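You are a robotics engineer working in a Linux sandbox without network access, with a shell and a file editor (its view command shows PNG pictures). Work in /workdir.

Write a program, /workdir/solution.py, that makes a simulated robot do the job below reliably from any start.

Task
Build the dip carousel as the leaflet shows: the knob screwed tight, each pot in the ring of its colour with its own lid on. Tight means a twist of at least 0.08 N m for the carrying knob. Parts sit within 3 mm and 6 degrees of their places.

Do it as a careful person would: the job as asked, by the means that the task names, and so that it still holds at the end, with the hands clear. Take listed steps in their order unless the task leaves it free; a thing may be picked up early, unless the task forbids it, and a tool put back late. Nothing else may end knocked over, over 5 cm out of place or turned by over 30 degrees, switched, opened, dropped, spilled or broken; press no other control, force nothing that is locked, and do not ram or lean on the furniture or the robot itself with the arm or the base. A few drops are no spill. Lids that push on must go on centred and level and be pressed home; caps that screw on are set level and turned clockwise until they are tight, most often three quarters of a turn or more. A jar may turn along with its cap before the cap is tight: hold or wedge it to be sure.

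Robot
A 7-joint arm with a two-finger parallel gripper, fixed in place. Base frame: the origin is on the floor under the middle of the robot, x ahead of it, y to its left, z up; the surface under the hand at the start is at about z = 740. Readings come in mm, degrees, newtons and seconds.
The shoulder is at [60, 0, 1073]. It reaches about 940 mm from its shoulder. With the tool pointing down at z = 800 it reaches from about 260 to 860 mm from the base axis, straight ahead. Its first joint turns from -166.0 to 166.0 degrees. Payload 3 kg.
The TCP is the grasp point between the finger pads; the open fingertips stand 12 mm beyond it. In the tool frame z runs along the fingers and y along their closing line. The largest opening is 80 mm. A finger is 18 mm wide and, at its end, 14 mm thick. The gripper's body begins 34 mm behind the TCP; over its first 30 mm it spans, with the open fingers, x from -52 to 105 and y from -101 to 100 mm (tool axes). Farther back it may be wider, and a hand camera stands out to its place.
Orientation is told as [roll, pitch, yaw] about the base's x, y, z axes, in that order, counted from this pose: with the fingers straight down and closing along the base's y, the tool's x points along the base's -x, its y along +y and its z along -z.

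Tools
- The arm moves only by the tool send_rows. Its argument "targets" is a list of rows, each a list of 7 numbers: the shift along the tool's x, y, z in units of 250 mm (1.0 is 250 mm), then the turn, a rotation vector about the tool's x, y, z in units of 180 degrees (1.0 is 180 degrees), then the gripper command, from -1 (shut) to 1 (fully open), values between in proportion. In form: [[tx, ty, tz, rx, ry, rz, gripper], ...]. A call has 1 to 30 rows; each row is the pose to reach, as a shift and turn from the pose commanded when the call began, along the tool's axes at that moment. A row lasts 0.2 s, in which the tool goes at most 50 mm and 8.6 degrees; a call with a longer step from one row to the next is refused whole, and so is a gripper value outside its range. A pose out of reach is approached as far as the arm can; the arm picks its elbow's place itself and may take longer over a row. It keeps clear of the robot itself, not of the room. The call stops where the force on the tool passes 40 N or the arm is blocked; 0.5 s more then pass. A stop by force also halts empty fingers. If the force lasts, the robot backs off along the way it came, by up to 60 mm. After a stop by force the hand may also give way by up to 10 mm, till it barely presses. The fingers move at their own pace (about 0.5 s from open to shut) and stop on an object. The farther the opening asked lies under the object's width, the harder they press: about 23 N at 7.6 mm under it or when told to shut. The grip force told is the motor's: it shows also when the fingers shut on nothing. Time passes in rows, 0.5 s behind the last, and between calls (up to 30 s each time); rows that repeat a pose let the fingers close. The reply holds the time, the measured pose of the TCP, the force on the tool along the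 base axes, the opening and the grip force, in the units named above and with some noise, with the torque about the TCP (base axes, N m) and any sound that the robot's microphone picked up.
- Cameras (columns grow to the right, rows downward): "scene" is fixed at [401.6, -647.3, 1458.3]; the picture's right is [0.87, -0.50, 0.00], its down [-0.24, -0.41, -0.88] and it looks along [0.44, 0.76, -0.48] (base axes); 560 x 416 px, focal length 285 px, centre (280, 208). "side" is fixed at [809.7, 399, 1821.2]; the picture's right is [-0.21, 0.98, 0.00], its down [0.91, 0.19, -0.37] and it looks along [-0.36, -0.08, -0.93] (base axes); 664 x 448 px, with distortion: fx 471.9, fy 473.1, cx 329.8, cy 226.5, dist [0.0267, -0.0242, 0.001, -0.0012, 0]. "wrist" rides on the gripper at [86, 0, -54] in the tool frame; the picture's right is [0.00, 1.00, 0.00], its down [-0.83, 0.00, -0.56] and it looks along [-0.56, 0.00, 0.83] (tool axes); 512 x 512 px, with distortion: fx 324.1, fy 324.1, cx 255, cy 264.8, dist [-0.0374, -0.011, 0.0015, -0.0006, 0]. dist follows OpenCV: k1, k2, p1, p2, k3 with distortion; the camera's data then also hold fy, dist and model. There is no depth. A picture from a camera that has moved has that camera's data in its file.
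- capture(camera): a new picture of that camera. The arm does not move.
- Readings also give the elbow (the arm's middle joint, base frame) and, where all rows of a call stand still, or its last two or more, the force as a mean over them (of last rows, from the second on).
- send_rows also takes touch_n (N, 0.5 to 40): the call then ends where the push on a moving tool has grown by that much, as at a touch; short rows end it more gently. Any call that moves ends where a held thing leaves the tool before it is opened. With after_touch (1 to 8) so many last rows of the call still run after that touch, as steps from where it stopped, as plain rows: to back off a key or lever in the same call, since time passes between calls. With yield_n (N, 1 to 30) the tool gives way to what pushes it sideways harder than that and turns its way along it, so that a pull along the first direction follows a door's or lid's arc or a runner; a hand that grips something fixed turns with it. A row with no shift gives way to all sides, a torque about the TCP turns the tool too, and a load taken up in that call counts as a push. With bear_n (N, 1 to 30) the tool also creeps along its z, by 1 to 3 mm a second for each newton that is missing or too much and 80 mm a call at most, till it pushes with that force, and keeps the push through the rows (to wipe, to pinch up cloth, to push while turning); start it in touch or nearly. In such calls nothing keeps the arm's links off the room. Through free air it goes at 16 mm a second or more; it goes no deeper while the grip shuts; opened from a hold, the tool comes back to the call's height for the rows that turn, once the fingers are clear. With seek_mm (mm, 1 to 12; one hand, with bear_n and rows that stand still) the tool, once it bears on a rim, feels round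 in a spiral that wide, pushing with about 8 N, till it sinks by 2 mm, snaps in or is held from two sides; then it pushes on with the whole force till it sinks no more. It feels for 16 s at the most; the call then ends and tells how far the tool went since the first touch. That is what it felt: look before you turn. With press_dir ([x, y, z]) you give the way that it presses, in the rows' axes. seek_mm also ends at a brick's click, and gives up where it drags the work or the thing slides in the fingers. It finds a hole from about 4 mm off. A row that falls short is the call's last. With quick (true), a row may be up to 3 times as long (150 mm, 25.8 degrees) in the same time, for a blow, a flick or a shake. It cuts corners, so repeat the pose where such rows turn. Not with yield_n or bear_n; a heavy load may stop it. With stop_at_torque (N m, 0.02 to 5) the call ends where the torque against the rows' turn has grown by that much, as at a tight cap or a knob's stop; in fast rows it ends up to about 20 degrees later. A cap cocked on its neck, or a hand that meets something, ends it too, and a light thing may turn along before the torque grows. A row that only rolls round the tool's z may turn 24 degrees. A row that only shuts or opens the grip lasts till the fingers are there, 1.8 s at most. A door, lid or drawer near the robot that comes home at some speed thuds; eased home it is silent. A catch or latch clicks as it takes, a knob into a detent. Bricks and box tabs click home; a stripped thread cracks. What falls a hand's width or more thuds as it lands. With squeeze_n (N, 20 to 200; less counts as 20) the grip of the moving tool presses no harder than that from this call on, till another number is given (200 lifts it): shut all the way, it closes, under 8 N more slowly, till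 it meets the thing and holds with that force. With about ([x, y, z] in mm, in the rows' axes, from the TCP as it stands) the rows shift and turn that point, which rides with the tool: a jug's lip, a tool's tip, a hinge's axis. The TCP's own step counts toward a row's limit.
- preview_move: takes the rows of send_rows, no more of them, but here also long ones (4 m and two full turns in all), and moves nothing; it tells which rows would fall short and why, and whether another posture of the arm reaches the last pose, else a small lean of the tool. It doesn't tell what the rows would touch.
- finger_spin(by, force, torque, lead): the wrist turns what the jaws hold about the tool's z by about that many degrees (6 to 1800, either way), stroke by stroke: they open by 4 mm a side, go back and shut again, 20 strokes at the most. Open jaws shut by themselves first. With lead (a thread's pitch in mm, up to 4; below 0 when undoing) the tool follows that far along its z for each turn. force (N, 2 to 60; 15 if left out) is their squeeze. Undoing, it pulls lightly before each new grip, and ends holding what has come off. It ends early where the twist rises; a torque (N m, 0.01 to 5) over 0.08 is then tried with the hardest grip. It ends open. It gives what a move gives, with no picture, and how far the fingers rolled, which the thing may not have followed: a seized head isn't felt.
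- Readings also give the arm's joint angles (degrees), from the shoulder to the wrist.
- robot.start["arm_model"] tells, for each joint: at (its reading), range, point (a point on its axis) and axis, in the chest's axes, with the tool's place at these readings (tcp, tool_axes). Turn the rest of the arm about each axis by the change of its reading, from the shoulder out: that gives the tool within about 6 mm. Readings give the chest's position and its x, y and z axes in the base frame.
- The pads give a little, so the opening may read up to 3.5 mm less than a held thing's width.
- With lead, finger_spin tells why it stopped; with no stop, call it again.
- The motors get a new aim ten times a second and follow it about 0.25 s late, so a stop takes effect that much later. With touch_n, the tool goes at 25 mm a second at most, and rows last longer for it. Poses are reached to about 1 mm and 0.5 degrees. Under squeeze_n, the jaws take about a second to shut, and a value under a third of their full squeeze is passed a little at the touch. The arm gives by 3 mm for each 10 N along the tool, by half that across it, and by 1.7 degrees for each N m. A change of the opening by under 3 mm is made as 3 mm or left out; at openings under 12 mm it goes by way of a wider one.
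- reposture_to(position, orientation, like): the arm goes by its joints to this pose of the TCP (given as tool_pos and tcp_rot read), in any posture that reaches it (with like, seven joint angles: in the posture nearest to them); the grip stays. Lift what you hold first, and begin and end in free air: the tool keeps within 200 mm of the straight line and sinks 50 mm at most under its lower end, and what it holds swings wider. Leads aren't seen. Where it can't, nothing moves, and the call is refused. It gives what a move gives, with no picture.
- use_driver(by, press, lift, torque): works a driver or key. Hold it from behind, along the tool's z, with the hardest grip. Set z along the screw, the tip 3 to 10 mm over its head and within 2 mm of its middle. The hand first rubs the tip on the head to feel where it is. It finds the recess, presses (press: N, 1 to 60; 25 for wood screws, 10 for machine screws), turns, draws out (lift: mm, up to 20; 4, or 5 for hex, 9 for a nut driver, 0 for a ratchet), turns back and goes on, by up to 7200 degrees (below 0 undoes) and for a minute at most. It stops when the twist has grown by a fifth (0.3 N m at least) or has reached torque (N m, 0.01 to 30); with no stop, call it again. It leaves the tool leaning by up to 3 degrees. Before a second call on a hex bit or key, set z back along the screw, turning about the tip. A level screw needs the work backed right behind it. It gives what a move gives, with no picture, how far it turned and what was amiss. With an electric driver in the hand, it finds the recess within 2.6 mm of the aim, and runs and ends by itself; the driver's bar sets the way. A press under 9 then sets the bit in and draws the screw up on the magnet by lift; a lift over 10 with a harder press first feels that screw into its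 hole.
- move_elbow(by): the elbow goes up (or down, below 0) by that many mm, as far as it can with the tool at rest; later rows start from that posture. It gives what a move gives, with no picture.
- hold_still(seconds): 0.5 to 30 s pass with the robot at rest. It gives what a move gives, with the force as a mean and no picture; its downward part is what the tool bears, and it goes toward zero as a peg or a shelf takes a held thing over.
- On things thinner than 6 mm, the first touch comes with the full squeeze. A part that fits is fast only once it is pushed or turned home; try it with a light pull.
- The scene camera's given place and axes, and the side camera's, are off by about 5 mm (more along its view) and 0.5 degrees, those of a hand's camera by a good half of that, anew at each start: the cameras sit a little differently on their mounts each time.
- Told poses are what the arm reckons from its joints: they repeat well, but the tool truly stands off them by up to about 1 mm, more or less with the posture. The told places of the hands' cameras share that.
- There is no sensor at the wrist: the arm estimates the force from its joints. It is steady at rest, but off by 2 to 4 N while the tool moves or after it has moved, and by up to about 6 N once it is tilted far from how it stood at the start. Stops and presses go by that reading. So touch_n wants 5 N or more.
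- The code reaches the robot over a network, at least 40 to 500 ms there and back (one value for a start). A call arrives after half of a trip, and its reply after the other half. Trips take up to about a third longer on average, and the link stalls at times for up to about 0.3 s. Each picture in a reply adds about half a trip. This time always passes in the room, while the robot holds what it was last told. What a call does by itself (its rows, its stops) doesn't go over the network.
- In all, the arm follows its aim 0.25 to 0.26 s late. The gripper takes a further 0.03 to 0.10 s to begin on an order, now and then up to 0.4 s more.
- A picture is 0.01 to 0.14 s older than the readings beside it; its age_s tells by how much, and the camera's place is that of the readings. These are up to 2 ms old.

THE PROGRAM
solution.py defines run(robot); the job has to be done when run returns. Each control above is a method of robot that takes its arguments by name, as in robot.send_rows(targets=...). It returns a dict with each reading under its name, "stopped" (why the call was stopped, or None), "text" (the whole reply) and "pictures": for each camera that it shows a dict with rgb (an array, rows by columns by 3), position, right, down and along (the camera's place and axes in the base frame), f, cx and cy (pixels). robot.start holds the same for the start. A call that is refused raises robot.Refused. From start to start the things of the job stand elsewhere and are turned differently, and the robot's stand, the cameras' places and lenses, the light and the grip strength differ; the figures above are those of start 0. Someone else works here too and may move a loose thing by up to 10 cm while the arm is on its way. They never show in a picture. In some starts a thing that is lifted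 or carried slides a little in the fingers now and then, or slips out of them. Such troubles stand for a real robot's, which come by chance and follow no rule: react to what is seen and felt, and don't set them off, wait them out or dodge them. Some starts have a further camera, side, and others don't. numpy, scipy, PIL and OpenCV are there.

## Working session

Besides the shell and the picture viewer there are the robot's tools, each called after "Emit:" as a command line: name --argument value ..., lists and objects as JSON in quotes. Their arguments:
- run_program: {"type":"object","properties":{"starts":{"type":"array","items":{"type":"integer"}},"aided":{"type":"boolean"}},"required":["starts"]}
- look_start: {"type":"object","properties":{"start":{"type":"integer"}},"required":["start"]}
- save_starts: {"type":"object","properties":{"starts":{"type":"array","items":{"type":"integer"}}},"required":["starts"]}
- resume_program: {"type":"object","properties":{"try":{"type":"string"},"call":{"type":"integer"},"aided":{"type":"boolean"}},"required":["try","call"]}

Start 0 reads:
time: 0.0
tool_pos: [404.3, 386.8, 983.6]
tcp_rot: [-0.1, 0.1, -0.1]
contact_force: [0.0, 0.0, 0.0]
ft_torque: [0.0, 0.0, 0.0]
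width: 80.0
finger_force: 0.0
joint angles: [47.3, 1.3, 1.0, 130.8, 0.0, 48.0, 48.4]
elbow: [120.0, 66.9, 1386.7]
chest position: [0.1, 0.1, 1072.7]
chest axes: [[1.0, 0.0, 0.0], [0.0, 1.0, 0.0], [0.0, 0.0, 1.0]]
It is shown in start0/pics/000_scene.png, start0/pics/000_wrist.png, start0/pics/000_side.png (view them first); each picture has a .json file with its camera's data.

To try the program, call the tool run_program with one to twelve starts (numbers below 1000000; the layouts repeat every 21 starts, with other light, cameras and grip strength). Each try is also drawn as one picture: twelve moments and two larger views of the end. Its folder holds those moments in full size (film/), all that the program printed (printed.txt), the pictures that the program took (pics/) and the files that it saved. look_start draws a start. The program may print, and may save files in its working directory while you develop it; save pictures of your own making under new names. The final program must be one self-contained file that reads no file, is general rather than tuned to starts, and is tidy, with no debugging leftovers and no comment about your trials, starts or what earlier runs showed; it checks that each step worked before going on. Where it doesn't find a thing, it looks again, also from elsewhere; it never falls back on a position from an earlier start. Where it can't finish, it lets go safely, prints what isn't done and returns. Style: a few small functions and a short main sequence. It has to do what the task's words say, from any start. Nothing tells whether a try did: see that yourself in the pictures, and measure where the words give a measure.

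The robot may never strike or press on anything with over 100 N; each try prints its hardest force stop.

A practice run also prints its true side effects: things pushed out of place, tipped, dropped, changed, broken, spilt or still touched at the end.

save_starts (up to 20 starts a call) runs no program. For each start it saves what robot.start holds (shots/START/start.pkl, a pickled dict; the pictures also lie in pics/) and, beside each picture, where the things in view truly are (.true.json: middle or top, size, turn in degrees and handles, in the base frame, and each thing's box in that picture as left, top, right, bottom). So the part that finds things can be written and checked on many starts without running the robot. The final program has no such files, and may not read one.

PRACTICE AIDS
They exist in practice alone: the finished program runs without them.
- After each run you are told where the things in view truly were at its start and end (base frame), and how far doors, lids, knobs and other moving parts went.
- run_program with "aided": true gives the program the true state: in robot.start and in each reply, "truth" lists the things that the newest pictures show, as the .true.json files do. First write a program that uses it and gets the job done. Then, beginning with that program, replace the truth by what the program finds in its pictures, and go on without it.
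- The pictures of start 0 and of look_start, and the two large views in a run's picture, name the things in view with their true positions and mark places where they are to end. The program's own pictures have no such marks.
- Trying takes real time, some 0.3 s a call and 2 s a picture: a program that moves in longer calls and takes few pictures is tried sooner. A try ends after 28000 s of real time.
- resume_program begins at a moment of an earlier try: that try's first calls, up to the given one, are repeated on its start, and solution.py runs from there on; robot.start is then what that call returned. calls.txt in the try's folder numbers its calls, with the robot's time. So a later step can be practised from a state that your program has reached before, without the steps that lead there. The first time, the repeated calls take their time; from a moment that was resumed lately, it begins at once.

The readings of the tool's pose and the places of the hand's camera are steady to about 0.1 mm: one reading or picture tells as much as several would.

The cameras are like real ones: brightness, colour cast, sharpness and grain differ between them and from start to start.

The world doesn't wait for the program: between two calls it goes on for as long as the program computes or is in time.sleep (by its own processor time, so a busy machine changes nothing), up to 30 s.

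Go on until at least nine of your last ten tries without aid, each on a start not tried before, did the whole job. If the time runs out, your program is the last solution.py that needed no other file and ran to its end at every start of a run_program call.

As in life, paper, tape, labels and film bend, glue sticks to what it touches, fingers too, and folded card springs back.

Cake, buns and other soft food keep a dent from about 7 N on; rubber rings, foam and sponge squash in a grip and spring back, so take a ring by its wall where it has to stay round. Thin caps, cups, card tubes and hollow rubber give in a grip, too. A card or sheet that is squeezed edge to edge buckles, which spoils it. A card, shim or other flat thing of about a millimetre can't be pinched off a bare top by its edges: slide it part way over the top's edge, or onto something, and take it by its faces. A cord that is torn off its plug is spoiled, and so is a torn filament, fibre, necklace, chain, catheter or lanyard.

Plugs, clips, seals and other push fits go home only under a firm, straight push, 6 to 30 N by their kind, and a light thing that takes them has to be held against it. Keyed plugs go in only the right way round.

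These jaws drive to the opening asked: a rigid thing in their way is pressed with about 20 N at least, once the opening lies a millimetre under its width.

```bash
cd /workdir; ls -laR . | head -50; cat start0/pics/*.json; nproc; free -g; python3 -V
```

```text
.:
total 16
drwxr-xr-x  4 agent agent 4096 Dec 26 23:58 .
drwxr-xr-x 22 root  root  4096 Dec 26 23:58 ..
drwxr-xr-x  2 agent agent 4096 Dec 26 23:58 pics
drwxr-xr-x  3 agent agent 4096 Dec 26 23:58 start0

./pics:
total 8
drwxr-xr-x 2 agent agent 4096 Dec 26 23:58 .
drwxr-xr-x 4 agent agent 4096 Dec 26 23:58 ..

./start0:
total 12
drwxr-xr-x 3 agent agent 4096 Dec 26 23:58 .
drwxr-xr-x 4 agent agent 4096 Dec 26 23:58 ..
drwxr-xr-x 2 agent agent 4096 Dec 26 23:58 pics

./start0/pics:
total 1192
drwxr-xr-x 2 agent agent   4096 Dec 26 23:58 .
drwxr-xr-x 3 agent agent   4096 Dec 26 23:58 ..
-rw-r--r-- 1 agent agent    196 Jan  1  1970 000_scene.json
-rw-r--r-- 1 agent agent 364735 Jan  1  1970 000_scene.png
-rw-r--r-- 1 agent agent    274 Jan  1  1970 000_side.json
-rw-r--r-- 1 agent agent 470875 Jan  1  1970 000_side.png
-rw-r--r-- 1 agent agent    269 Jan  1  1970 000_wrist.json
-rw-r--r-- 1 agent agent 360209 Jan  1  1970 000_wrist.png
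{"position": [401.6, -647.3, 1458.3], "right": [0.8668, -0.4987, 0.0], "down": [-0.2374, -0.4127, -0.8794], "along": [0.4385, 0.7622, -0.4762], "f": 285.0, "cx": 280.0, "cy": 208.0, "age_s": 0.12}{"position": [809.7, 399.0, 1821.2], "right": [-0.2081, 0.9781, 0.0], "down": [0.9102, 0.1936, -0.3661], "along": [-0.3581, -0.0762, -0.9306], "f": 471.9, "cx": 329.8, "cy": 226.5, "fy": 473.1, "dist": [0.0267, -0.0242, 0.001, -0.0012, 0], "model": "radial", "age_s": 0.116}{"position": [318.8, 387.7, 1037.9], "right": [0.001, 1.0, -0.0014], "down": [0.8281, 0.0, 0.5607], "along": [0.5607, -0.0017, -0.8281], "f": 324.1, "cx": 255.0, "cy": 264.8, "fy": 324.1, "dist": [-0.0374, -0.011, 0.0015, -0.0006, 0], "model": "radial", "age_s": 0.113}2
               total        used        free      shared  buff/cache   available
Mem:               3           0           3           0           0           3
Swap:              0           0           0
Python 3.13.15
```

View /workdir/start0/pics/000_scene.png

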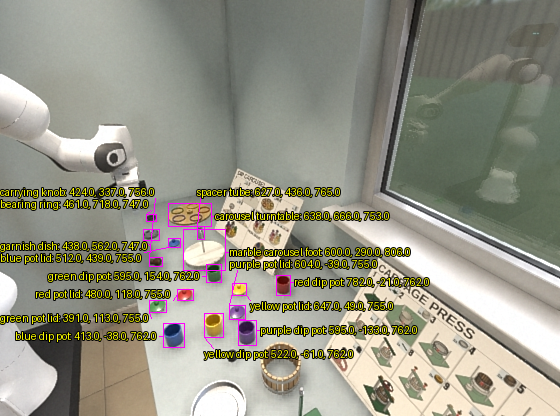

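View /workdir/start0/pics/000_wrist.png

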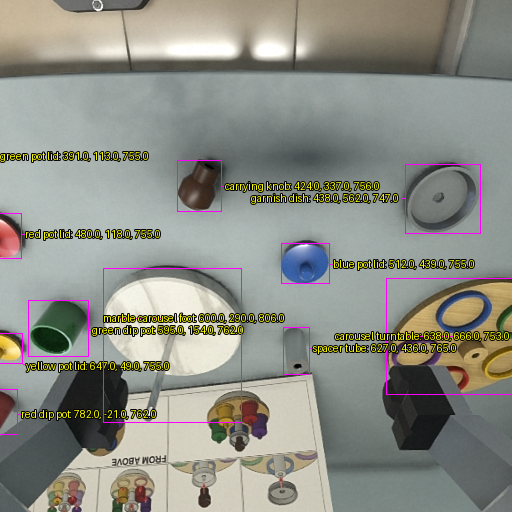

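View /workdir/start0/pics/000_side.png

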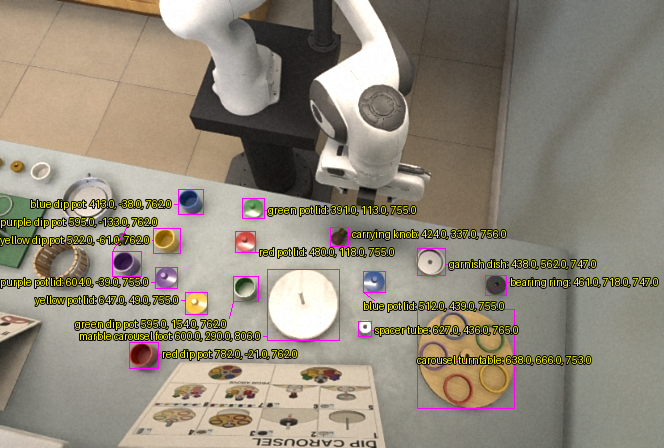

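Emit:
save_starts --starts '[0,1,2,3,4,5,6,7,8,9,10,11,12,13,14,15,16,17,18,19]'

```text
shots/0: start.pkl, pics/000_scene.true.json, pics/000_wrist.true.json, pics/000_side.true.json
shots/1: start.pkl, pics/000_scene.true.json, pics/000_wrist.true.json, pics/000_side.true.json
shots/2: start.pkl, pics/000_scene.true.json, pics/000_wrist.true.json, pics/000_side.true.json
shots/3: start.pkl, pics/000_scene.true.json, pics/000_wrist.true.json, pics/000_side.true.json
shots/4: start.pkl, pics/000_scene.true.json, pics/000_wrist.true.json, pics/000_side.true.json
shots/5: start.pkl, pics/000_scene.true.json, pics/000_wrist.true.json, pics/000_side.true.json
shots/6: start.pkl, pics/000_scene.true.json, pics/000_wrist.true.json, pics/000_side.true.json
shots/7: start.pkl, pics/000_scene.true.json, pics/000_wrist.true.json, pics/000_side.true.json
shots/8: start.pkl, pics/000_scene.true.json, pics/000_wrist.true.json, pics/000_side.true.json
shots/9: start.pkl, pics/000_scene.true.json, pics/000_wrist.true.json, pics/000_side.true.json
shots/10: start.pkl, pics/000_scene.true.json, pics/000_wrist.true.json, pics/000_side.true.json
shots/11: start.pkl, pics/000_scene.true.json, pics/000_wrist.true.json, pics/000_side.true.json
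shots/12: start.pkl, pics/000_scene.true.json, pics/000_wrist.true.json, pics/000_side.true.json
shots/13: start.pkl, pics/000_scene.true.json, pics/000_wrist.true.json, pics/000_side.true.json
shots/14: start.pkl, pics/000_scene.true.json, pics/000_wrist.true.json, pics/000_side.true.json
shots/15: start.pkl, pics/000_scene.true.json, pics/000_wrist.true.json, pics/000_side.true.json
shots/16: start.pkl, pics/000_scene.true.json, pics/000_wrist.true.json, pics/000_side.true.json
shots/17: start.pkl, pics/000_scene.true.json, pics/000_wrist.true.json, pics/000_side.true.json
shots/18: start.pkl, pics/000_scene.true.json, pics/000_wrist.true.json, pics/000_side.true.json
shots/19: start.pkl, pics/000_scene.true.json, pics/000_wrist.true.json, pics/000_side.true.json
```

```bash
cd /workdir; ls -R shots/0; cat shots/0/pics/000_side.true.json; echo; python3 -c "
import pickle
d=pickle.load(open('shots/0/start.pkl','rb'))
for k,v in d.items():
    if k=='pictures':
        for c,p in v.items(): print(c,{a:(b if a!='rgb' else b.shape) for a,b in p.items()})
    else: print(k,repr(v))
"; pip list 2>/dev/null
```

```text
shots/0:
pics
start.pkl

shots/0/pics:
000_scene.json
000_scene.png
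000_scene.true.json
000_side.json
000_side.png
000_side.true.json
000_wrist.json
000_wrist.png
000_wrist.true.json
{"time_s": 0.0, "things": [{"name": "bearing ring", "centre": [461.0, 718.0, 747.0], "size": [44.0, 44.0, 14.0], "yaw": 106.0, "tilt": 0, "foot_top_z": [740.0, 754.0], "box": [485, 275, 506, 295]}, {"name": "carousel turntable", "centre": [638.0, 666.0, 753.0], "size": [208.0, 208.0, 26.0], "yaw": 82.0, "tilt": 0, "foot_top_z": [740.0, 766.0], "box": [417, 309, 514, 408]}, {"name": "spacer tube", "centre": [627.0, 436.0, 765.0], "size": [26.0, 25.0, 50.0], "yaw": 101.0, "tilt": 0, "foot_top_z": [740.0, 790.0], "box": [358, 321, 371, 336]}, {"name": "garnish dish", "centre": [438.0, 562.0, 747.0], "size": [66.0, 66.0, 14.0], "yaw": 57.0, "tilt": 0, "foot_top_z": [740.0, 754.0], "box": [417, 248, 445, 275]}, {"name": "red dip pot", "centre": [782.0, -21.0, 762.0], "size": [48.0, 48.0, 44.0], "yaw": 76.0, "tilt": 0, "foot_top_z": [740.0, 784.0], "box": [129, 342, 158, 368]}, {"name": "red pot lid", "centre": [480.0, 118.0, 755.0], "size": [50.0, 50.0, 30.0], "yaw": 78.0, "tilt": 0, "foot_top_z": [740.0, 770.0], "box": [235, 231, 255, 252]}, {"name": "yellow dip pot", "centre": [522.0, -61.0, 762.0], "size": [48.0, 48.0, 44.0], "yaw": 58.0, "tilt": 0, "foot_top_z": [740.0, 784.0], "box": [153, 228, 180, 253]}, {"name": "yellow pot lid", "centre": [647.0, 49.0, 755.0], "size": [50.0, 50.0, 30.0], "yaw": 150.0, "tilt": 0, "foot_top_z": [740.0, 770.0], "box": [185, 292, 207, 314]}, {"name": "green dip pot", "centre": [595.0, 154.0, 762.0], "size": [48.0, 48.0, 44.0], "yaw": 167.0, "tilt": 0, "foot_top_z": [740.0, 784.0], "box": [233, 276, 258, 301]}, {"name": "green pot lid", "centre": [391.0, 113.0, 755.0], "size": [50.0, 50.0, 30.0], "yaw": 72.0, "tilt": 0, "foot_top_z":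 [740.0, 770.0], "box": [242, 198, 264, 218]}, {"name": "blue dip pot", "centre": [413.0, -38.0, 762.0], "size": [48.0, 48.0, 44.0], "yaw": 48.0, "tilt": 0, "foot_top_z": [740.0, 784.0], "box": [178, 189, 203, 214]}, {"name": "blue pot lid", "centre": [512.0, 439.0, 755.0], "size": [50.0, 50.0, 30.0], "yaw": -18.0, "tilt": 0, "foot_top_z": [740.0, 770.0], "box": [363, 271, 385, 292]}, {"name": "purple dip pot", "centre": [595.0, -133.0, 762.0], "size": [48.0, 48.0, 44.0], "yaw": 91.0, "tilt": 0, "foot_top_z": [740.0, 784.0], "box": [112, 251, 141, 276]}, {"name": "purple pot lid", "centre": [604.0, -39.0, 755.0], "size": [50.0, 50.0, 30.0], "yaw": -94.0, "tilt": 0, "foot_top_z": [740.0, 770.0], "box": [155, 267, 177, 288]}, {"name": "carrying knob", "centre": [424.0, 337.0, 756.0], "size": [32.0, 32.0, 39.0], "yaw": 152.0, "tilt": 90, "foot_top_z": [740.0, 772.0], "box": [330, 227, 348, 246]}, {"name": "marble carousel foot", "centre": [600.0, 290.0, 806.0], "size": [160.0, 160.0, 132.0], "yaw": -90.0, "tilt": 0, "foot_top_z": [740.0, 872.0], "box": [267, 269, 339, 340]}]}
stopped None
text 'time: 0.0\ntool_pos: [404.3, 386.8, 983.6]\ntcp_rot: [-0.1, 0.1, -0.1]\ncontact_force: [0.0, 0.0, 0.0]\nft_torque: [0.0, 0.0, 0.0]\nwidth: 80.0\nfinger_force: 0.0\njoint angles: [47.3, 1.3, 1.0, 130.8, 0.0, 48.0, 48.4]\nelbow: [120.0, 66.9, 1386.7]\nchest position: [0.1, 0.1, 1072.7]\nchest axes: [[1.0, 0.0, 0.0], [0.0, 1.0, 0.0], [0.0, 0.0, 1.0]]'
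time 0.0
tool_pos [404.3, 386.8, 983.6]
tcp_rot [-0.1, 0.1, -0.1]
contact_force [0.0, 0.0, 0.0]
ft_torque [0.0, 0.0, 0.0]
width 80.0
finger_force 0.0
joint angles [47.3, 1.3, 1.0, 130.8, 0.0, 48.0, 48.4]
elbow [120.0, 66.9, 1386.7]
chest position [0.1, 0.1, 1072.7]
chest axes [[1.0, 0.0, 0.0], [0.0, 1.0, 0.0], [0.0, 0.0, 1.0]]
scene {'position': array([ 401.6, -647.3, 1458.3]), 'right': array([ 0.8668, -0.4987,  0.    ]), 'down': array([-0.2374, -0.4127, -0.8794]), 'along': array([ 0.4385,  0.7622, -0.4762]), 'f': 285.0, 'cx': 280.0, 'cy': 208.0, 'age_s': 0.12, 'rgb': (416, 560, 3)}
wrist {'position': array([ 318.8,  387.7, 1037.9]), 'right': array([ 0.001 ,  1.    , -0.0014]), 'down': array([0.8281, 0.    , 0.5607]), 'along': array([ 0.5607, -0.0017, -0.8281]), 'f': 324.1, 'cx': 255.0, 'cy': 264.8, 'fy': 324.1, 'dist': array([-0.0374, -0.011 ,  0.0015, -0.0006,  0.    ]), 'model': 'radial', 'age_s': 0.113, 'rgb': (512, 512, 3)}
side {'position': array([ 809.7,  399. , 1821.2]), 'right': array([-0.2081,  0.9781,  0.    ]), 'down': array([ 0.9102,  0.1936, -0.3661]), 'along': array([-0.3581, -0.0762, -0.9306]), 'f': 471.9, 'cx': 329.8, 'cy': 226.5, 'fy': 473.1, 'dist': array([ 0.0267, -0.0242,  0.001 , -0.0012,  0.    ]), 'model': 'radial', 'age_s': 0.116, 'rgb': (448, 664, 3)}
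arm_model {'at': [47.26, 1.34, 1.05, 130.77, 0.03, 48.0, 48.38], 'range': [[-164.0, 164.0], [-99.0, 99.0], [-164.0, 164.0], [6.0, 174.0], [-164.0, 164.0], [-33.0, 179.0], [-209.0, 119.0]], 'point': [[60.0, 0.0, 0.0], [60.0, 0.0, 0.0], [65.0, 5.4, 315.9], [119.9, 67.0, 314.0], [346.1, 321.1, 117.7], [346.1, 321.1, 117.7], [404.5, 386.7, 10.5]], 'axis': [[0.0, 0.0, 1.0], [-0.7344, 0.6787, 0.0], [0.0159, 0.0172, 0.9997], [-0.7467, 0.6652, 0.0004], [0.4933, 0.5541, -0.6706], [-0.7465, 0.6654, 0.0008], [-0.0019, -0.0009, -1.0]], 'slides': [False, False, False, False, False, False, False], 'tcp': [404.3, 386.6, -89.5], 'tool_axes': [[-1.0, 0.0017, 0.0019], [0.0017, 1.0, -0.0009], [-0.0019, -0.0009, -1.0]]}
```

Emit:
save_starts --starts '[20,21,22,23,24,25,26,27,28,29,30,31,32,33,34,35,36,37,38,39]'

```text
shots/20: start.pkl, pics/000_scene.true.json, pics/000_wrist.true.json, pics/000_side.true.json
shots/21: start.pkl, pics/000_scene.true.json, pics/000_wrist.true.json, pics/000_side.true.json
shots/22: start.pkl, pics/000_scene.true.json, pics/000_wrist.true.json, pics/000_side.true.json
shots/23: start.pkl, pics/000_scene.true.json, pics/000_wrist.true.json, pics/000_side.true.json
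shots/24: start.pkl, pics/000_scene.true.json, pics/000_wrist.true.json, pics/000_side.true.json
shots/25: start.pkl, pics/000_scene.true.json, pics/000_wrist.true.json, pics/000_side.true.json
shots/26: start.pkl, pics/000_scene.true.json, pics/000_wrist.true.json, pics/000_side.true.json
shots/27: start.pkl, pics/000_scene.true.json, pics/000_wrist.true.json, pics/000_side.true.json
shots/28: start.pkl, pics/000_scene.true.json, pics/000_wrist.true.json, pics/000_side.true.json
shots/29: start.pkl, pics/000_scene.true.json, pics/000_wrist.true.json, pics/000_side.true.json
shots/30: start.pkl, pics/000_scene.true.json, pics/000_wrist.true.json, pics/000_side.true.json
shots/31: start.pkl, pics/000_scene.true.json, pics/000_wrist.true.json, pics/000_side.true.json
shots/32: start.pkl, pics/000_scene.true.json, pics/000_wrist.true.json, pics/000_side.true.json
shots/33: start.pkl, pics/000_scene.true.json, pics/000_wrist.true.json, pics/000_side.true.json
shots/34: start.pkl, pics/000_scene.true.json, pics/000_wrist.true.json, pics/000_side.true.json
shots/35: start.pkl, pics/000_scene.true.json, pics/000_wrist.true.json, pics/000_side.true.json
shots/36: start.pkl, pics/000_scene.true.json, pics/000_wrist.true.json, pics/000_side.true.json
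shots/37: start.pkl, pics/000_scene.true.json, pics/000_wrist.true.json, pics/000_side.true.json
shots/38: start.pkl, pics/000_scene.true.json, pics/000_wrist.true.json, pics/000_side.true.json
shots/39: start.pkl, pics/000_scene.true.json, pics/000_wrist.true.json, pics/000_side.true.json
```

```bash
cd /workdir; python3 -c "
import pickle,json,glob
for s in range(40):
    d=pickle.load(open(f'shots/{s}/start.pkl','rb'))
    T={}
    for f in glob.glob(f'shots/{s}/pics/*.true.json'):
        for t in json.load(open(f))['things']: T[t['name']]=t
    print(s,d['tool_pos'],d['tcp_rot'],list(d['pictures']),len(T),[ (p['rgb'].shape[:2],round(p['f'])) for p in d['pictures'].values()], d['chest position'])
    if s<21:
      for n,t in sorted(T.items()): print('    ',n,t['centre'],t['size'],t['yaw'],t['tilt'],t['foot_top_z'], {k:v for k,v in t.items() if k not in ('name','centre','size','yaw','tilt','foot_top_z','box')} or '')
" | cut -c1-200 > /tmp/a.txt; grep -v '^   ' /tmp/a.txt; head -70 /tmp/a.txt; python3 -c "import cv2,scipy,numpy;print(cv2.__version__,scipy.__version__,numpy.__version__)"; python3 -c "import torch"; python3 -c "import sklearn"; python3 -c "import matplotlib"; which gcc g++ cc
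```

```text
0 [404.3, 386.8, 983.6] [-0.1, 0.1, -0.1] ['scene', 'wrist', 'side'] 16 [((416, 560), 285), ((512, 512), 324), ((448, 664), 472)] [0.1, 0.1, 1072.7]
1 [405.4, 351.8, 1068.7] [0.0, 0.0, -0.1] ['scene', 'wrist', 'side'] 16 [((416, 560), 214), ((512, 512), 324), ((448, 664), 597)] [-0.0, 0.1, 1073.0]
2 [184.8, 352.4, 1064.7] [0.0, 0.0, 0.0] ['scene', 'wrist', 'side'] 16 [((416, 560), 227), ((512, 512), 324), ((448, 664), 509)] [-0.1, 0.0, 1072.9]
3 [363.8, 321.7, 1036.7] [0.1, -0.1, 0.0] ['scene', 'wrist', 'side'] 16 [((416, 560), 283), ((512, 512), 324), ((448, 664), 377)] [0.1, -0.1, 1073.0]
4 [385.5, 238.3, 1052.2] [-0.1, 0.0, 0.1] ['scene', 'wrist', 'side'] 16 [((416, 560), 277), ((512, 512), 324), ((448, 664), 363)] [0.0, 0.1, 1073.0]
5 [469.1, 123.6, 995.8] [0.0, 0.0, 0.0] ['scene', 'wrist', 'side'] 16 [((416, 560), 239), ((512, 512), 324), ((448, 664), 518)] [-0.2, -0.2, 1072.9]
6 [29.4, 372.2, 1048.2] [-0.1, 0.0, 0.0] ['scene', 'wrist', 'side'] 15 [((416, 560), 191), ((512, 512), 324), ((448, 664), 597)] [0.0, -0.0, 1073.0]
7 [455.6, 87.2, 1069.1] [0.0, 0.0, 0.0] ['scene', 'wrist', 'side'] 16 [((416, 560), 206), ((512, 512), 324), ((448, 664), 336)] [0.0, 0.0, 1072.9]
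8 [442.2, 248.1, 1005.7] [0.0, 0.0, 0.0] ['scene', 'wrist', 'side'] 16 [((416, 560), 285), ((512, 512), 324), ((448, 664), 529)] [0.1, -0.0, 1073.0]
9 [477.4, 86.8, 1054.2] [0.0, 0.0, 0.0] ['scene', 'wrist', 'side'] 16 [((416, 560), 266), ((512, 512), 324), ((448, 664), 420)] [-0.0, -0.1, 1073.1]
10 [537.8, 50.5, 997.4] [0.0, 0.0, 0.1] ['scene', 'wrist', 'side'] 16 [((416, 560), 287), ((512, 512), 324), ((448, 664), 433)] [-0.0, 0.0, 1073.1]
11 [480.5, -126.8, 1031.8] [0.0, 0.1, 0.0] ['scene', 'wrist', 'side'] 16 [((416, 560), 276), ((512, 512), 324), ((448, 664), 495)] [0.1, 0.2, 1073.2]
12 [454.3, -37.7, 1021.6] [0.1, 0.0, 0.0] ['scene', 'wrist', 'side'] 16 [((416, 560), 209), ((512, 512), 324), ((448, 664), 408)] [0.1, -0.1, 1072.9]
13 [402.5, 316.5, 1061.5] [0.0, 0.0, 0.1] ['scene', 'wrist', 'side'] 16 [((416, 560), 223), ((512, 512), 324), ((448, 664), 359)] [-0.1, -0.0, 1073.1]
14 [467.1, -131.6, 1015.8] [0.0, 0.0, 0.0] ['scene', 'wrist', 'side'] 16 [((416, 560), 268), ((512, 512), 324), ((448, 664), 369)] [-0.0, 0.1, 1073.1]
15 [367.5, 316.7, 1022.3] [0.0, 0.0, 0.0] ['scene', 'wrist', 'side'] 16 [((416, 560), 267), ((512, 512), 324), ((448, 664), 360)] [0.2, -0.0, 1073.0]
16 [232.4, 313.4, 1015.3] [0.0, 0.0, 0.1] ['scene', 'wrist', 'side'] 15 [((416, 560), 245), ((512, 512), 324), ((448, 664), 451)] [0.0, -0.1, 1073.2]
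17 [329.6, 388.8, 995.9] [0.0, 0.0, 0.0] ['scene', 'wrist', 'side'] 16 [((416, 560), 219), ((512, 512), 324), ((448, 664), 597)] [0.0, -0.0, 1073.1]
18 [515.1, 219.7, 996.7] [0.0, -0.1, 0.1] ['scene', 'wrist', 'side'] 16 [((416, 560), 290), ((512, 512), 324), ((448, 664), 479)] [-0.0, 0.0, 1073.1]
19 [235.8, 357.7, 1023.1] [-0.1, -0.1, -0.1] ['scene', 'wrist', 'side'] 16 [((416, 560), 220), ((512, 512), 324), ((448, 664), 502)] [0.0, 0.2, 1073.1]
20 [451.3, 286.7, 1012.5] [0.0, 0.0, 0.0] ['scene', 'wrist', 'side'] 16 [((416, 560), 224), ((512, 512), 324), ((448, 664), 481)] [0.1, -0.1, 1072.9]
21 [451.7, 177.1, 992.0] [0.0, 0.0, -0.1] ['scene', 'wrist', 'side'] 16 [((416, 560), 267), ((512, 512), 324), ((448, 664), 510)] [0.1, 0.2, 1072.9]
22 [397.8, 206.9, 1023.6] [0.1, 0.1, 0.0] ['scene', 'wrist', 'side'] 16 [((416, 560), 283), ((512, 512), 324), ((448, 664), 411)] [-0.0, -0.0, 1073.0]
23 [134.6, 398.9, 1021.0] [0.0, 0.0, 0.0] ['scene', 'wrist', 'side'] 16 [((416, 560), 290), ((512, 512), 324), ((448, 664), 400)] [0.1, 0.1, 1073.1]
24 [318.9, 417.9, 1009.0] [0.1, -0.1, 0.3] ['scene', 'wrist', 'side'] 16 [((416, 560), 254), ((512, 512), 324), ((448, 664), 403)] [0.0, 0.2, 1073.1]
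25 [388.3, 291.2, 1088.2] [0.0, -0.1, 0.0] ['scene', 'wrist', 'side'] 16 [((416, 560), 250), ((512, 512), 324), ((448, 664), 539)] [0.1, 0.1, 1072.9]
26 [443.7, -90.1, 992.6] [0.0, -0.1, 0.0] ['scene', 'wrist', 'side'] 16 [((416, 560), 225), ((512, 512), 324), ((448, 664), 524)] [-0.1, 0.0, 1072.9]
27 [445.1, 8.3, 1011.0] [0.0, 0.0, 0.0] ['scene', 'wrist', 'side'] 16 [((416, 560), 235), ((512, 512), 324), ((448, 664), 474)] [0.0, -0.1, 1073.0]
28 [209.3, 343.1, 1084.3] [0.0, 0.0, 0.0] ['scene', 'wrist', 'side'] 15 [((416, 560), 242), ((512, 512), 324), ((448, 664), 482)] [0.1, -0.0, 1073.0]
29 [464.2, 234.8, 992.6] [0.0, 0.0, 0.0] ['scene', 'wrist', 'side'] 16 [((416, 560), 271), ((512, 512), 324), ((448, 664), 368)] [-0.0, 0.2, 1073.1]
30 [251.2, 424.4, 1063.0] [0.0, 0.0, 0.1] ['scene', 'wrist', 'side'] 15 [((416, 560), 210), ((512, 512), 324), ((448, 664), 510)] [0.1, 0.1, 1072.9]
31 [412.9, 143.3, 1048.8] [0.0, 0.0, 0.1] ['scene', 'wrist', 'side'] 16 [((416, 560), 243), ((512, 512), 324), ((448, 664), 445)] [-0.2, -0.0, 1073.1]
32 [174.9, 336.7, 1069.1] [0.0, 0.0, -0.1] ['scene', 'wrist', 'side'] 15 [((416, 560), 192), ((512, 512), 324), ((448, 664), 508)] [0.1, 0.0, 1073.0]
33 [475.4, -148.8, 1049.4] [0.0, 0.1, 0.0] ['scene', 'wrist', 'side'] 16 [((416, 560), 254), ((512, 512), 324), ((448, 664), 451)] [-0.1, -0.1, 1073.1]
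34 [477.2, 74.5, 989.0] [0.0, 0.0, 0.1] ['scene', 'wrist', 'side'] 16 [((416, 560), 245), ((512, 512), 324), ((448, 664), 472)] [-0.0, 0.1, 1073.0]
35 [484.1, -32.2, 995.8] [0.0, 0.0, 0.0] ['scene', 'wrist', 'side'] 16 [((416, 560), 222), ((512, 512), 324), ((448, 664), 489)] [0.0, 0.0, 1073.0]
36 [476.7, 91.5, 1006.9] [0.0, 0.0, 0.0] ['scene', 'wrist', 'side'] 16 [((416, 560), 255), ((512, 512), 324), ((448, 664), 597)] [0.1, 0.1, 1073.1]
37 [163.1, 365.0, 1009.9] [0.0, 0.0, 0.0] ['scene', 'wrist', 'side'] 15 [((416, 560), 232), ((512, 512), 324), ((448, 664), 510)] [0.0, -0.2, 1073.0]
38 [405.2, -108.4, 1076.4] [0.0, 0.0, 0.0] ['scene', 'wrist', 'side'] 16 [((416, 560), 201), ((512, 512), 324), ((448, 664), 593)] [0.0, 0.1, 1072.9]
39 [261.8, 409.7, 1009.5] [0.0, 0.0, 0.0] ['scene', 'wrist', 'side'] 15 [((416, 560), 244), ((512, 512), 324), ((448, 664), 597)] [0.1, -0.2, 1072.8]
0 [404.3, 386.8, 983.6] [-0.1, 0.1, -0.1] ['scene', 'wrist', 'side'] 16 [((416, 560), 285), ((512, 512), 324), ((448, 664), 472)] [0.1, 0.1, 1072.7]
     bearing ring [461.0, 718.0, 747.0] [44.0, 44.0, 14.0] 106.0 0 [740.0, 754.0] 
     blue dip pot [413.0, -38.0, 762.0] [48.0, 48.0, 44.0] 48.0 0 [740.0, 784.0] 
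     blue pot lid [512.0, 439.0, 755.0] [50.0, 50.0, 30.0] -18.0 0 [740.0, 770.0] 
     carousel turntable [638.0, 666.0, 753.0] [208.0, 208.0, 26.0] 82.0 0 [740.0, 766.0] 
     carrying knob [424.0, 337.0, 756.0] [32.0, 32.0, 39.0] 152.0 90 [740.0, 772.0] 
     garnish dish [438.0, 562.0, 747.0] [66.0, 66.0, 14.0] 57.0 0 [740.0, 754.0] 
     green dip pot [595.0, 154.0, 762.0] [48.0, 48.0, 44.0] 167.0 0 [740.0, 784.0] 
     green pot lid [391.0, 113.0, 755.0] [50.0, 50.0, 30.0] 72.0 0 [740.0, 770.0] 
     marble carousel foot [600.0, 290.0, 806.0] [160.0, 160.0, 132.0] -90.0 0 [740.0, 872.0] 
     purple dip pot [595.0, -133.0, 762.0] [48.0, 48.0, 44.0] 91.0 0 [740.0, 784.0] 
     purple pot lid [604.0, -39.0, 755.0] [50.0, 50.0, 30.0] -94.0 0 [740.0, 770.0] 
     red dip pot [782.0, -21.0, 762.0] [48.0, 48.0, 44.0] 76.0 0 [740.0, 784.0] 
     red pot lid [480.0, 118.0, 755.0] [50.0, 50.0, 30.0] 78.0 0 [740.0, 770.0] 
     spacer tube [627.0, 436.0, 765.0] [26.0, 25.0, 50.0] 101.0 0 [740.0, 790.0] 
     yellow dip pot [522.0, -61.0, 762.0] [48.0, 48.0, 44.0] 58.0 0 [740.0, 784.0] 
     yellow pot lid [647.0, 49.0, 755.0] [50.0, 50.0, 30.0] 150.0 0 [740.0, 770.0] 
1 [405.4, 351.8, 1068.7] [0.0, 0.0, -0.1] ['scene', 'wrist', 'side'] 16 [((416, 560), 214), ((512, 512), 324), ((448, 664), 597)] [-0.0, 0.1, 1073.0]
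     bearing ring [411.0, 555.0, 747.0] [44.0, 44.0, 14.0] 94.0 0 [740.0, 754.0] 
     blue dip pot [569.0, 136.0, 762.0] [48.0, 48.0, 44.0] -178.0 0 [740.0, 784.0] 
     blue pot lid [457.0, 109.0, 755.0] [50.0, 50.0, 30.0] 74.0 0 [740.0, 770.0] 
     carousel turntable [602.0, 700.0, 753.0] [208.0, 208.0, 26.0] -170.0 0 [740.0, 766.0] 
     carrying knob [628.0, 195.0, 756.0] [32.0, 32.0, 39.0] 175.0 90 [740.0, 772.0] 
     garnish dish [415.0, 705.0, 747.0] [66.0, 66.0, 14.0] -97.0 0 [740.0, 754.0] 
     green dip pot [690.0, 261.0, 762.0] [48.0, 48.0, 44.0] -71.0 0 [740.0, 784.0] 
     green pot lid [393.0, 230.0, 755.0] [50.0, 50.0, 30.0] 56.0 0 [740.0, 770.0] 
     marble carousel foot [600.0, 390.0, 806.0] [160.0, 160.0, 132.0] -90.0 0 [740.0, 872.0] 
     purple dip pot [699.0, 153.0, 762.0] [48.0, 48.0, 44.0] 21.0 0 [740.0, 784.0] 
     purple pot lid [470.0, 15.0, 755.0] [50.0, 50.0, 30.0] 35.0 0 [740.0, 770.0] 
     red dip pot [661.0, -46.0, 762.0] [48.0, 48.0, 44.0] -156.0 0 [740.0, 784.0] 
     red pot lid [490.0, 259.0, 755.0] [50.0, 50.0, 30.0] 82.0 0 [740.0, 770.0] 
     spacer tube [450.0, 323.0, 765.0] [26.0, 25.0, 50.0] -60.0 0 [740.0, 790.0] 
     yellow dip pot [707.0, 68.0, 762.0] [48.0, 48.0, 44.0] -126.0 0 [740.0, 784.0] 
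     yellow pot lid [447.0, 442.0, 755.0] [50.0, 50.0, 30.0] -171.0 0 [740.0, 770.0] 
2 [184.8, 352.4, 1064.7] [0.0, 0.0, 0.0] ['scene', 'wrist', 'side'] 16 [((416, 560), 227), ((512, 512), 324), ((448, 664), 509)] [-0.1, 0.0, 1072.9]
     bearing ring [398.0, 140.0, 747.0] [44.0, 44.0, 14.0] -50.0 0 [740.0, 754.0] 
     blue dip pot [481.0, 283.0, 762.0] [48.0, 48.0, 44.0] 137.0 0 [740.0, 784.0] 
     blue pot lid [621.0, 197.0, 755.0] [50.0, 50.0, 30.0] -26.0 0 [740.0, 770.0] 
     carousel turntable [134.0, 642.0, 753.0] [208.0, 208.0, 26.0] 34.0 0 [740.0, 766.0] 
     carrying knob [345.0, 105.0, 756.0] [32.0, 32.0, 39.0] 122.0 90 [740.0, 772.0] 
     garnish dish [319.0, 532.0, 747.0] [66.0, 66.0, 14.0] -79.0 0 [740.0, 754.0] 
     green dip pot [531.0, 339.0, 762.0] [48.0, 48.0, 44.0] -39.0 0 [740.0, 784.0] 
     green pot lid [557.0, 117.0, 755.0] [50.0, 50.0, 30.0] 111.0 0 [740.0, 770.0] 
     marble carousel foot [396.0, 382.0, 806.0] [160.0, 160.0, 132.0] -45.0 0 [740.0, 872.0] 
     purple dip pot [819.0, 269.0, 762.0] [48.0, 48.0, 44.0] 116.0 0 [740.0, 784.0] 
     purple pot lid [474.0, 35.0, 755.0] [50.0, 50.0, 30.0] 165.0 0 [740.0, 770.0] 
     red dip pot [708.0, 116.0, 762.0] [48.0, 48.0, 44.0] 100.0 0 [740.0, 784.0] 
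     red pot lid [343.0, 223.0, 755.0] [50.0, 50.0, 30.0] 15.0 0 [740.0, 770.0] 
     spacer tube [156.0, 337.0, 765.0] [26.0, 25.0, 50.0] -54.0 0 [740.0, 790.0] 
     yellow dip pot [742.0, 336.0, 762.0] [48.0, 48.0, 44.0] -108.0 0 [740.0, 784.0] 
     yellow pot lid [221.0, 271.0, 755.0] [50.0, 50.0, 30.0] -81.0 0 [740.0, 770.0] 
3 [363.8, 321.7, 1036.7] [0.1, -0.1, 0.0] ['scene', 'wrist', 'side'] 16 [((416, 560), 283), ((512, 512), 324), ((448, 664), 377)] [0.1, -0.1, 1073.0]
     bearing ring [437.0, 439.0, 747.0] [44.0, 44.0, 14.0] -70.0 0 [740.0, 754.0] 
     blue dip pot [627.0, 141.0, 762.0] [48.0, 48.0, 44.0] -177.0 0 [740.0, 784.0] 
     blue pot lid [439.0, 63.0, 755.0] [50.0, 50.0, 30.0] 44.0 0 [740.0, 770.0] 
     carousel turntable [652.0, 545.0, 753.0] [208.0, 208.0, 26.0] -47.0 0 [740.0, 766.0] 
     carrying knob [496.0, 354.0, 756.0] [32.0, 32.0, 39.0] -38.0 90 [740.0, 772.0] 
     garnish dish [410.0, 562.0, 747.0] [66.0, 66.0, 14.0] 59.0 0 [740.0, 754.0] 
     green dip pot [727.0, 161.0, 762.0] [48.0, 48.0, 44.0] -112.0 0 [740.0, 784.0] 
     green pot lid [507.0, 163.0, 755.0] [50.0, 50.0, 30.0] -123.0 0 [740.0, 770.0] 
     marble carousel foot [650.0, 290.0, 806.0] [160.0, 160.0, 132.0] -90.0 0 [740.0, 872.0] 
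     purple dip pot [759.0, 73.0, 762.0] [48.0, 48.0, 44.0] 57.0 0 [740.0, 784.0] 
     purple pot lid [614.0, 18.0, 755.0] [50.0, 50.0, 30.0] 17.0 0 [740.0, 770.0] 
     red dip pot [713.0, -31.0, 762.0] [48.0, 48.0, 44.0] 23.0 0 [740.0, 784.0] 
     red pot lid [605.0, -104.0, 755.0] [50.0, 50.0, 30.0] 130.0 0 [740.0, 770.0] 
     spacer tube [457.0, 736.0, 765.0] [26.0, 25.0, 50.0] -105.0 0 [740.0, 790.0] 
     yellow dip pot [839.0, -48.0, 762.0] [48.0, 48.0, 44.0] -69.0 0 [740.0, 784.0] 
     yellow pot lid [485.0, 271.0, 755.0] [50.0, 50.0, 30.0] -36.0 0 [740.0, 770.0] 
4 [385.5, 238.3, 1052.2] [-0.1, 0.0, 0.1] ['scene', 'wrist', 'side'] 16 [((416, 560), 277), ((512, 512), 324), ((448, 664), 363)] [0.0, 0.1, 1073.0]
     bearing ring [393.0, 528.0, 747.0] [44.0, 44.0, 14.0] 173.0 0 [740.0, 754.0] 
4.12.0 1.16.1 2.3.5Traceback (most recent call last):
  File "<string>", line 1, in <module>
    import torch
ModuleNotFoundError: No module named 'torch'
Traceback (most recent call last):
  File "<string>", line 1, in <module>
    import sklearn
ModuleNotFoundError: No module named 'sklearn'
Traceback (most recent call last):
  File "<string>", line 1, in <module>
    import matplotlib
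ModuleNotFoundError: No module named 'matplotlib'
which: no gcc in (/usr/local/sbin:/usr/local/bin:/usr/sbin:/usr/bin:/sbin:/bin)
which: no g++ in (/usr/local/sbin:/usr/local/bin:/usr/sbin:/usr/bin:/sbin:/bin)
which: no cc in (/usr/local/sbin:/usr/local/bin:/usr/sbin:/usr/bin:/sbin:/bin)
```

```bash
cd /workdir; mkdir -p v; python3 -c "
import pickle,cv2,numpy as np
d=pickle.load(open('shots/0/start.pkl','rb'))
w=d['pictures']['wrist']['rgb'][:,:,::-1]
cv2.imwrite('v/a.png',cv2.resize(w,None,fx=2,fy=2,interpolation=cv2.INTER_CUBIC))
w=d['pictures']['side']['rgb'][:,:,::-1]
cv2.imwrite('v/b.png',cv2.resize(w,None,fx=2,fy=2,interpolation=cv2.INTER_CUBIC))
"
```

```text
(no output)
```

View /workdir/v/a.png

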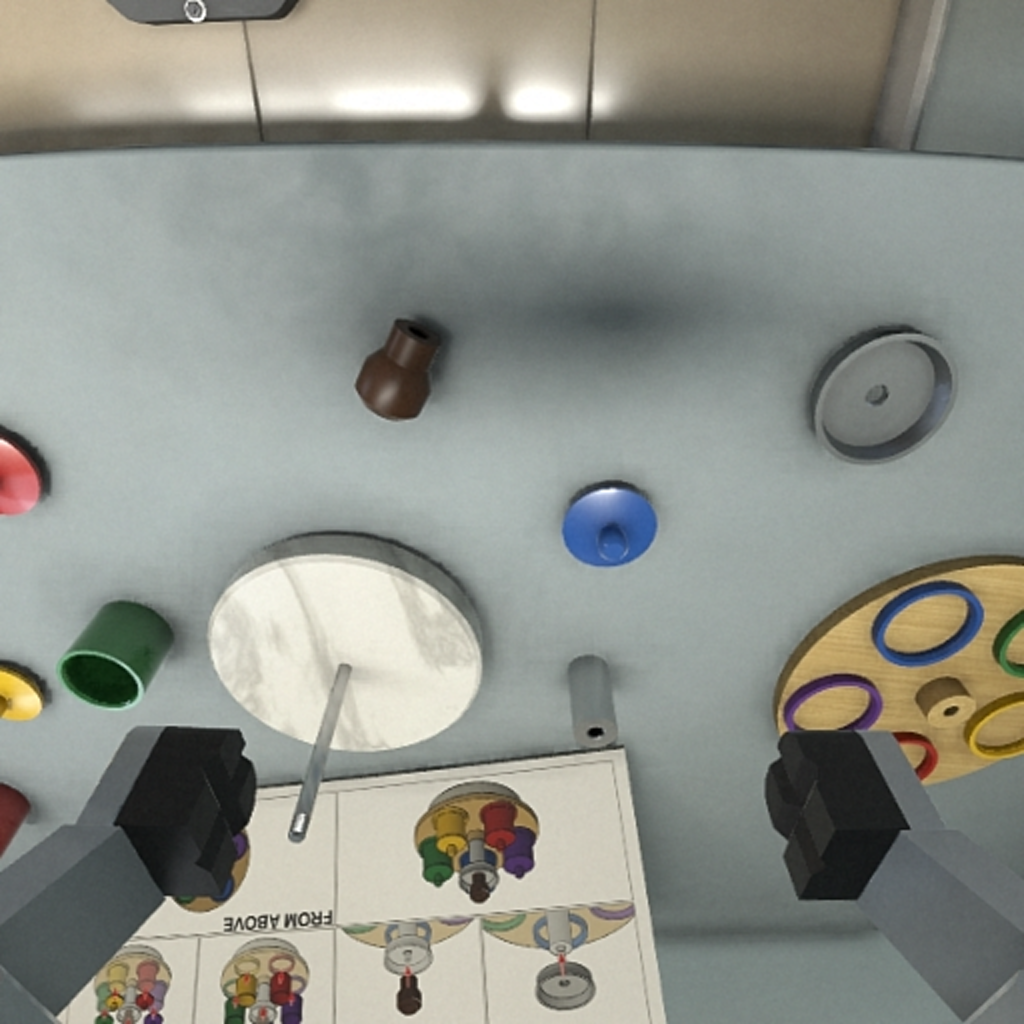

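View /workdir/v/b.png

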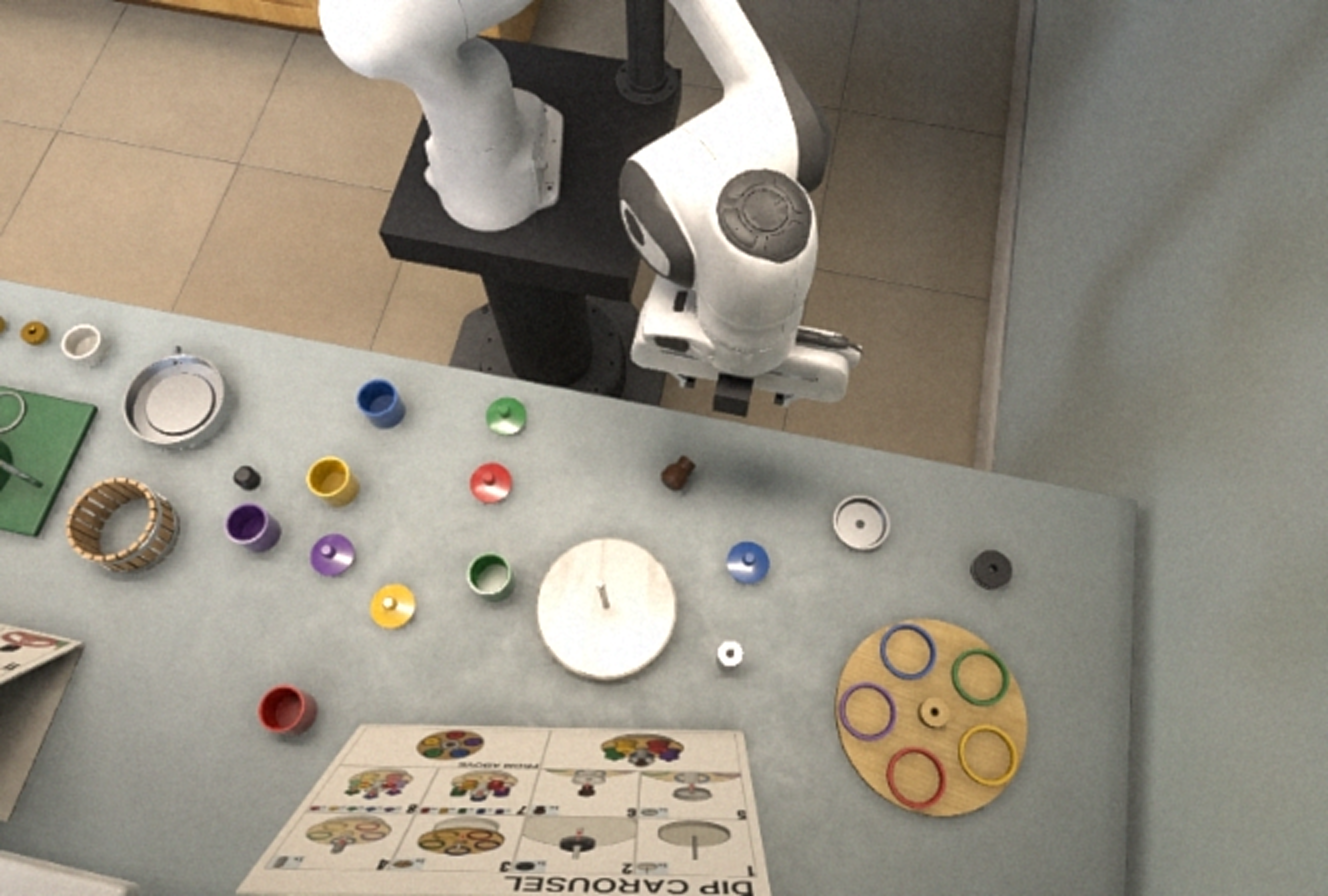

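```bash
cd /workdir; python3 -c "
import pickle,cv2,numpy as np
for k,rng in enumerate([range(1,7),range(7,13),range(13,19),range(19,25)]):
  ims=[]
  for s in rng:
    d=pickle.load(open(f'shots/{s}/start.pkl','rb'))
    w=d['pictures']['side']['rgb'][:,:,::-1].copy()
    cv2.putText(w,str(s),(5,25),0,1,(0,0,255),2)
    ims.append(w)
  cv2.imwrite(f'v/m{k}.png',np.vstack([np.hstack(ims[i:i+2]) for i in (0,2,4)]))
"; python3 - <<'E'
import pickle,json,glob,numpy as np
from collections import defaultdict
S=defaultdict(set)
for s in range(40):
    T={}
    for f in glob.glob(f'/workdir/shots/{s}/pics/*.true.json'):
        for t in json.load(open(f))['things']: T[t['name']]=t
    for n,t in T.items(): S[n].add((tuple(t['size']),t['tilt'],tuple(t['foot_top_z'])))
    g=lambda n:T.get(n,{}).get('centre',[0,0,0])[:2]
    print(s,'foot',g('marble carousel foot'),T['marble carousel foot']['yaw'],'tt',g('carousel turntable'),'knob',g('carrying knob'),T.get('carrying knob',{}).get('yaw'),'maxr',max((round(np.hypot(t['centre'][0]-60,t['centre'][1])),n) for n,t in T.items()),'minr',min((round(np.hypot(t['centre'][0]-60,t['centre'][1])),n) for n,t in T.items()))
for n,v in S.items(): print(n,v)
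E
```

```text
0 foot [600.0, 290.0] -90.0 tt [638.0, 666.0] knob [424.0, 337.0] 152.0 maxr (882, 'carousel turntable') minr (350, 'green pot lid')
1 foot [600.0, 390.0] -90.0 tt [602.0, 700.0] knob [628.0, 195.0] 175.0 maxr (885, 'carousel turntable') minr (405, 'green pot lid')
2 foot [396.0, 382.0] -45.0 tt [134.0, 642.0] knob [345.0, 105.0] 122.0 maxr (805, 'purple dip pot') minr (304, 'carrying knob')
3 foot [650.0, 290.0] -90.0 tt [652.0, 545.0] knob [496.0, 354.0] -38.0 maxr (836, 'spacer tube') minr (384, 'blue pot lid')
4 foot [600.0, 390.0] -90.0 tt [590.0, 625.0] knob [385.0, 374.0] 74.0 maxr (819, 'carousel turntable') minr (398, 'red dip pot')
5 foot [750.0, 240.0] -90.0 tt [729.0, 492.0] knob [640.0, 92.0] 16.0 maxr (830, 'carousel turntable') minr (491, 'blue pot lid')Traceback (most recent call last):
  File "<stdin>", line 10, in <module>
KeyError: 'marble carousel foot'
```

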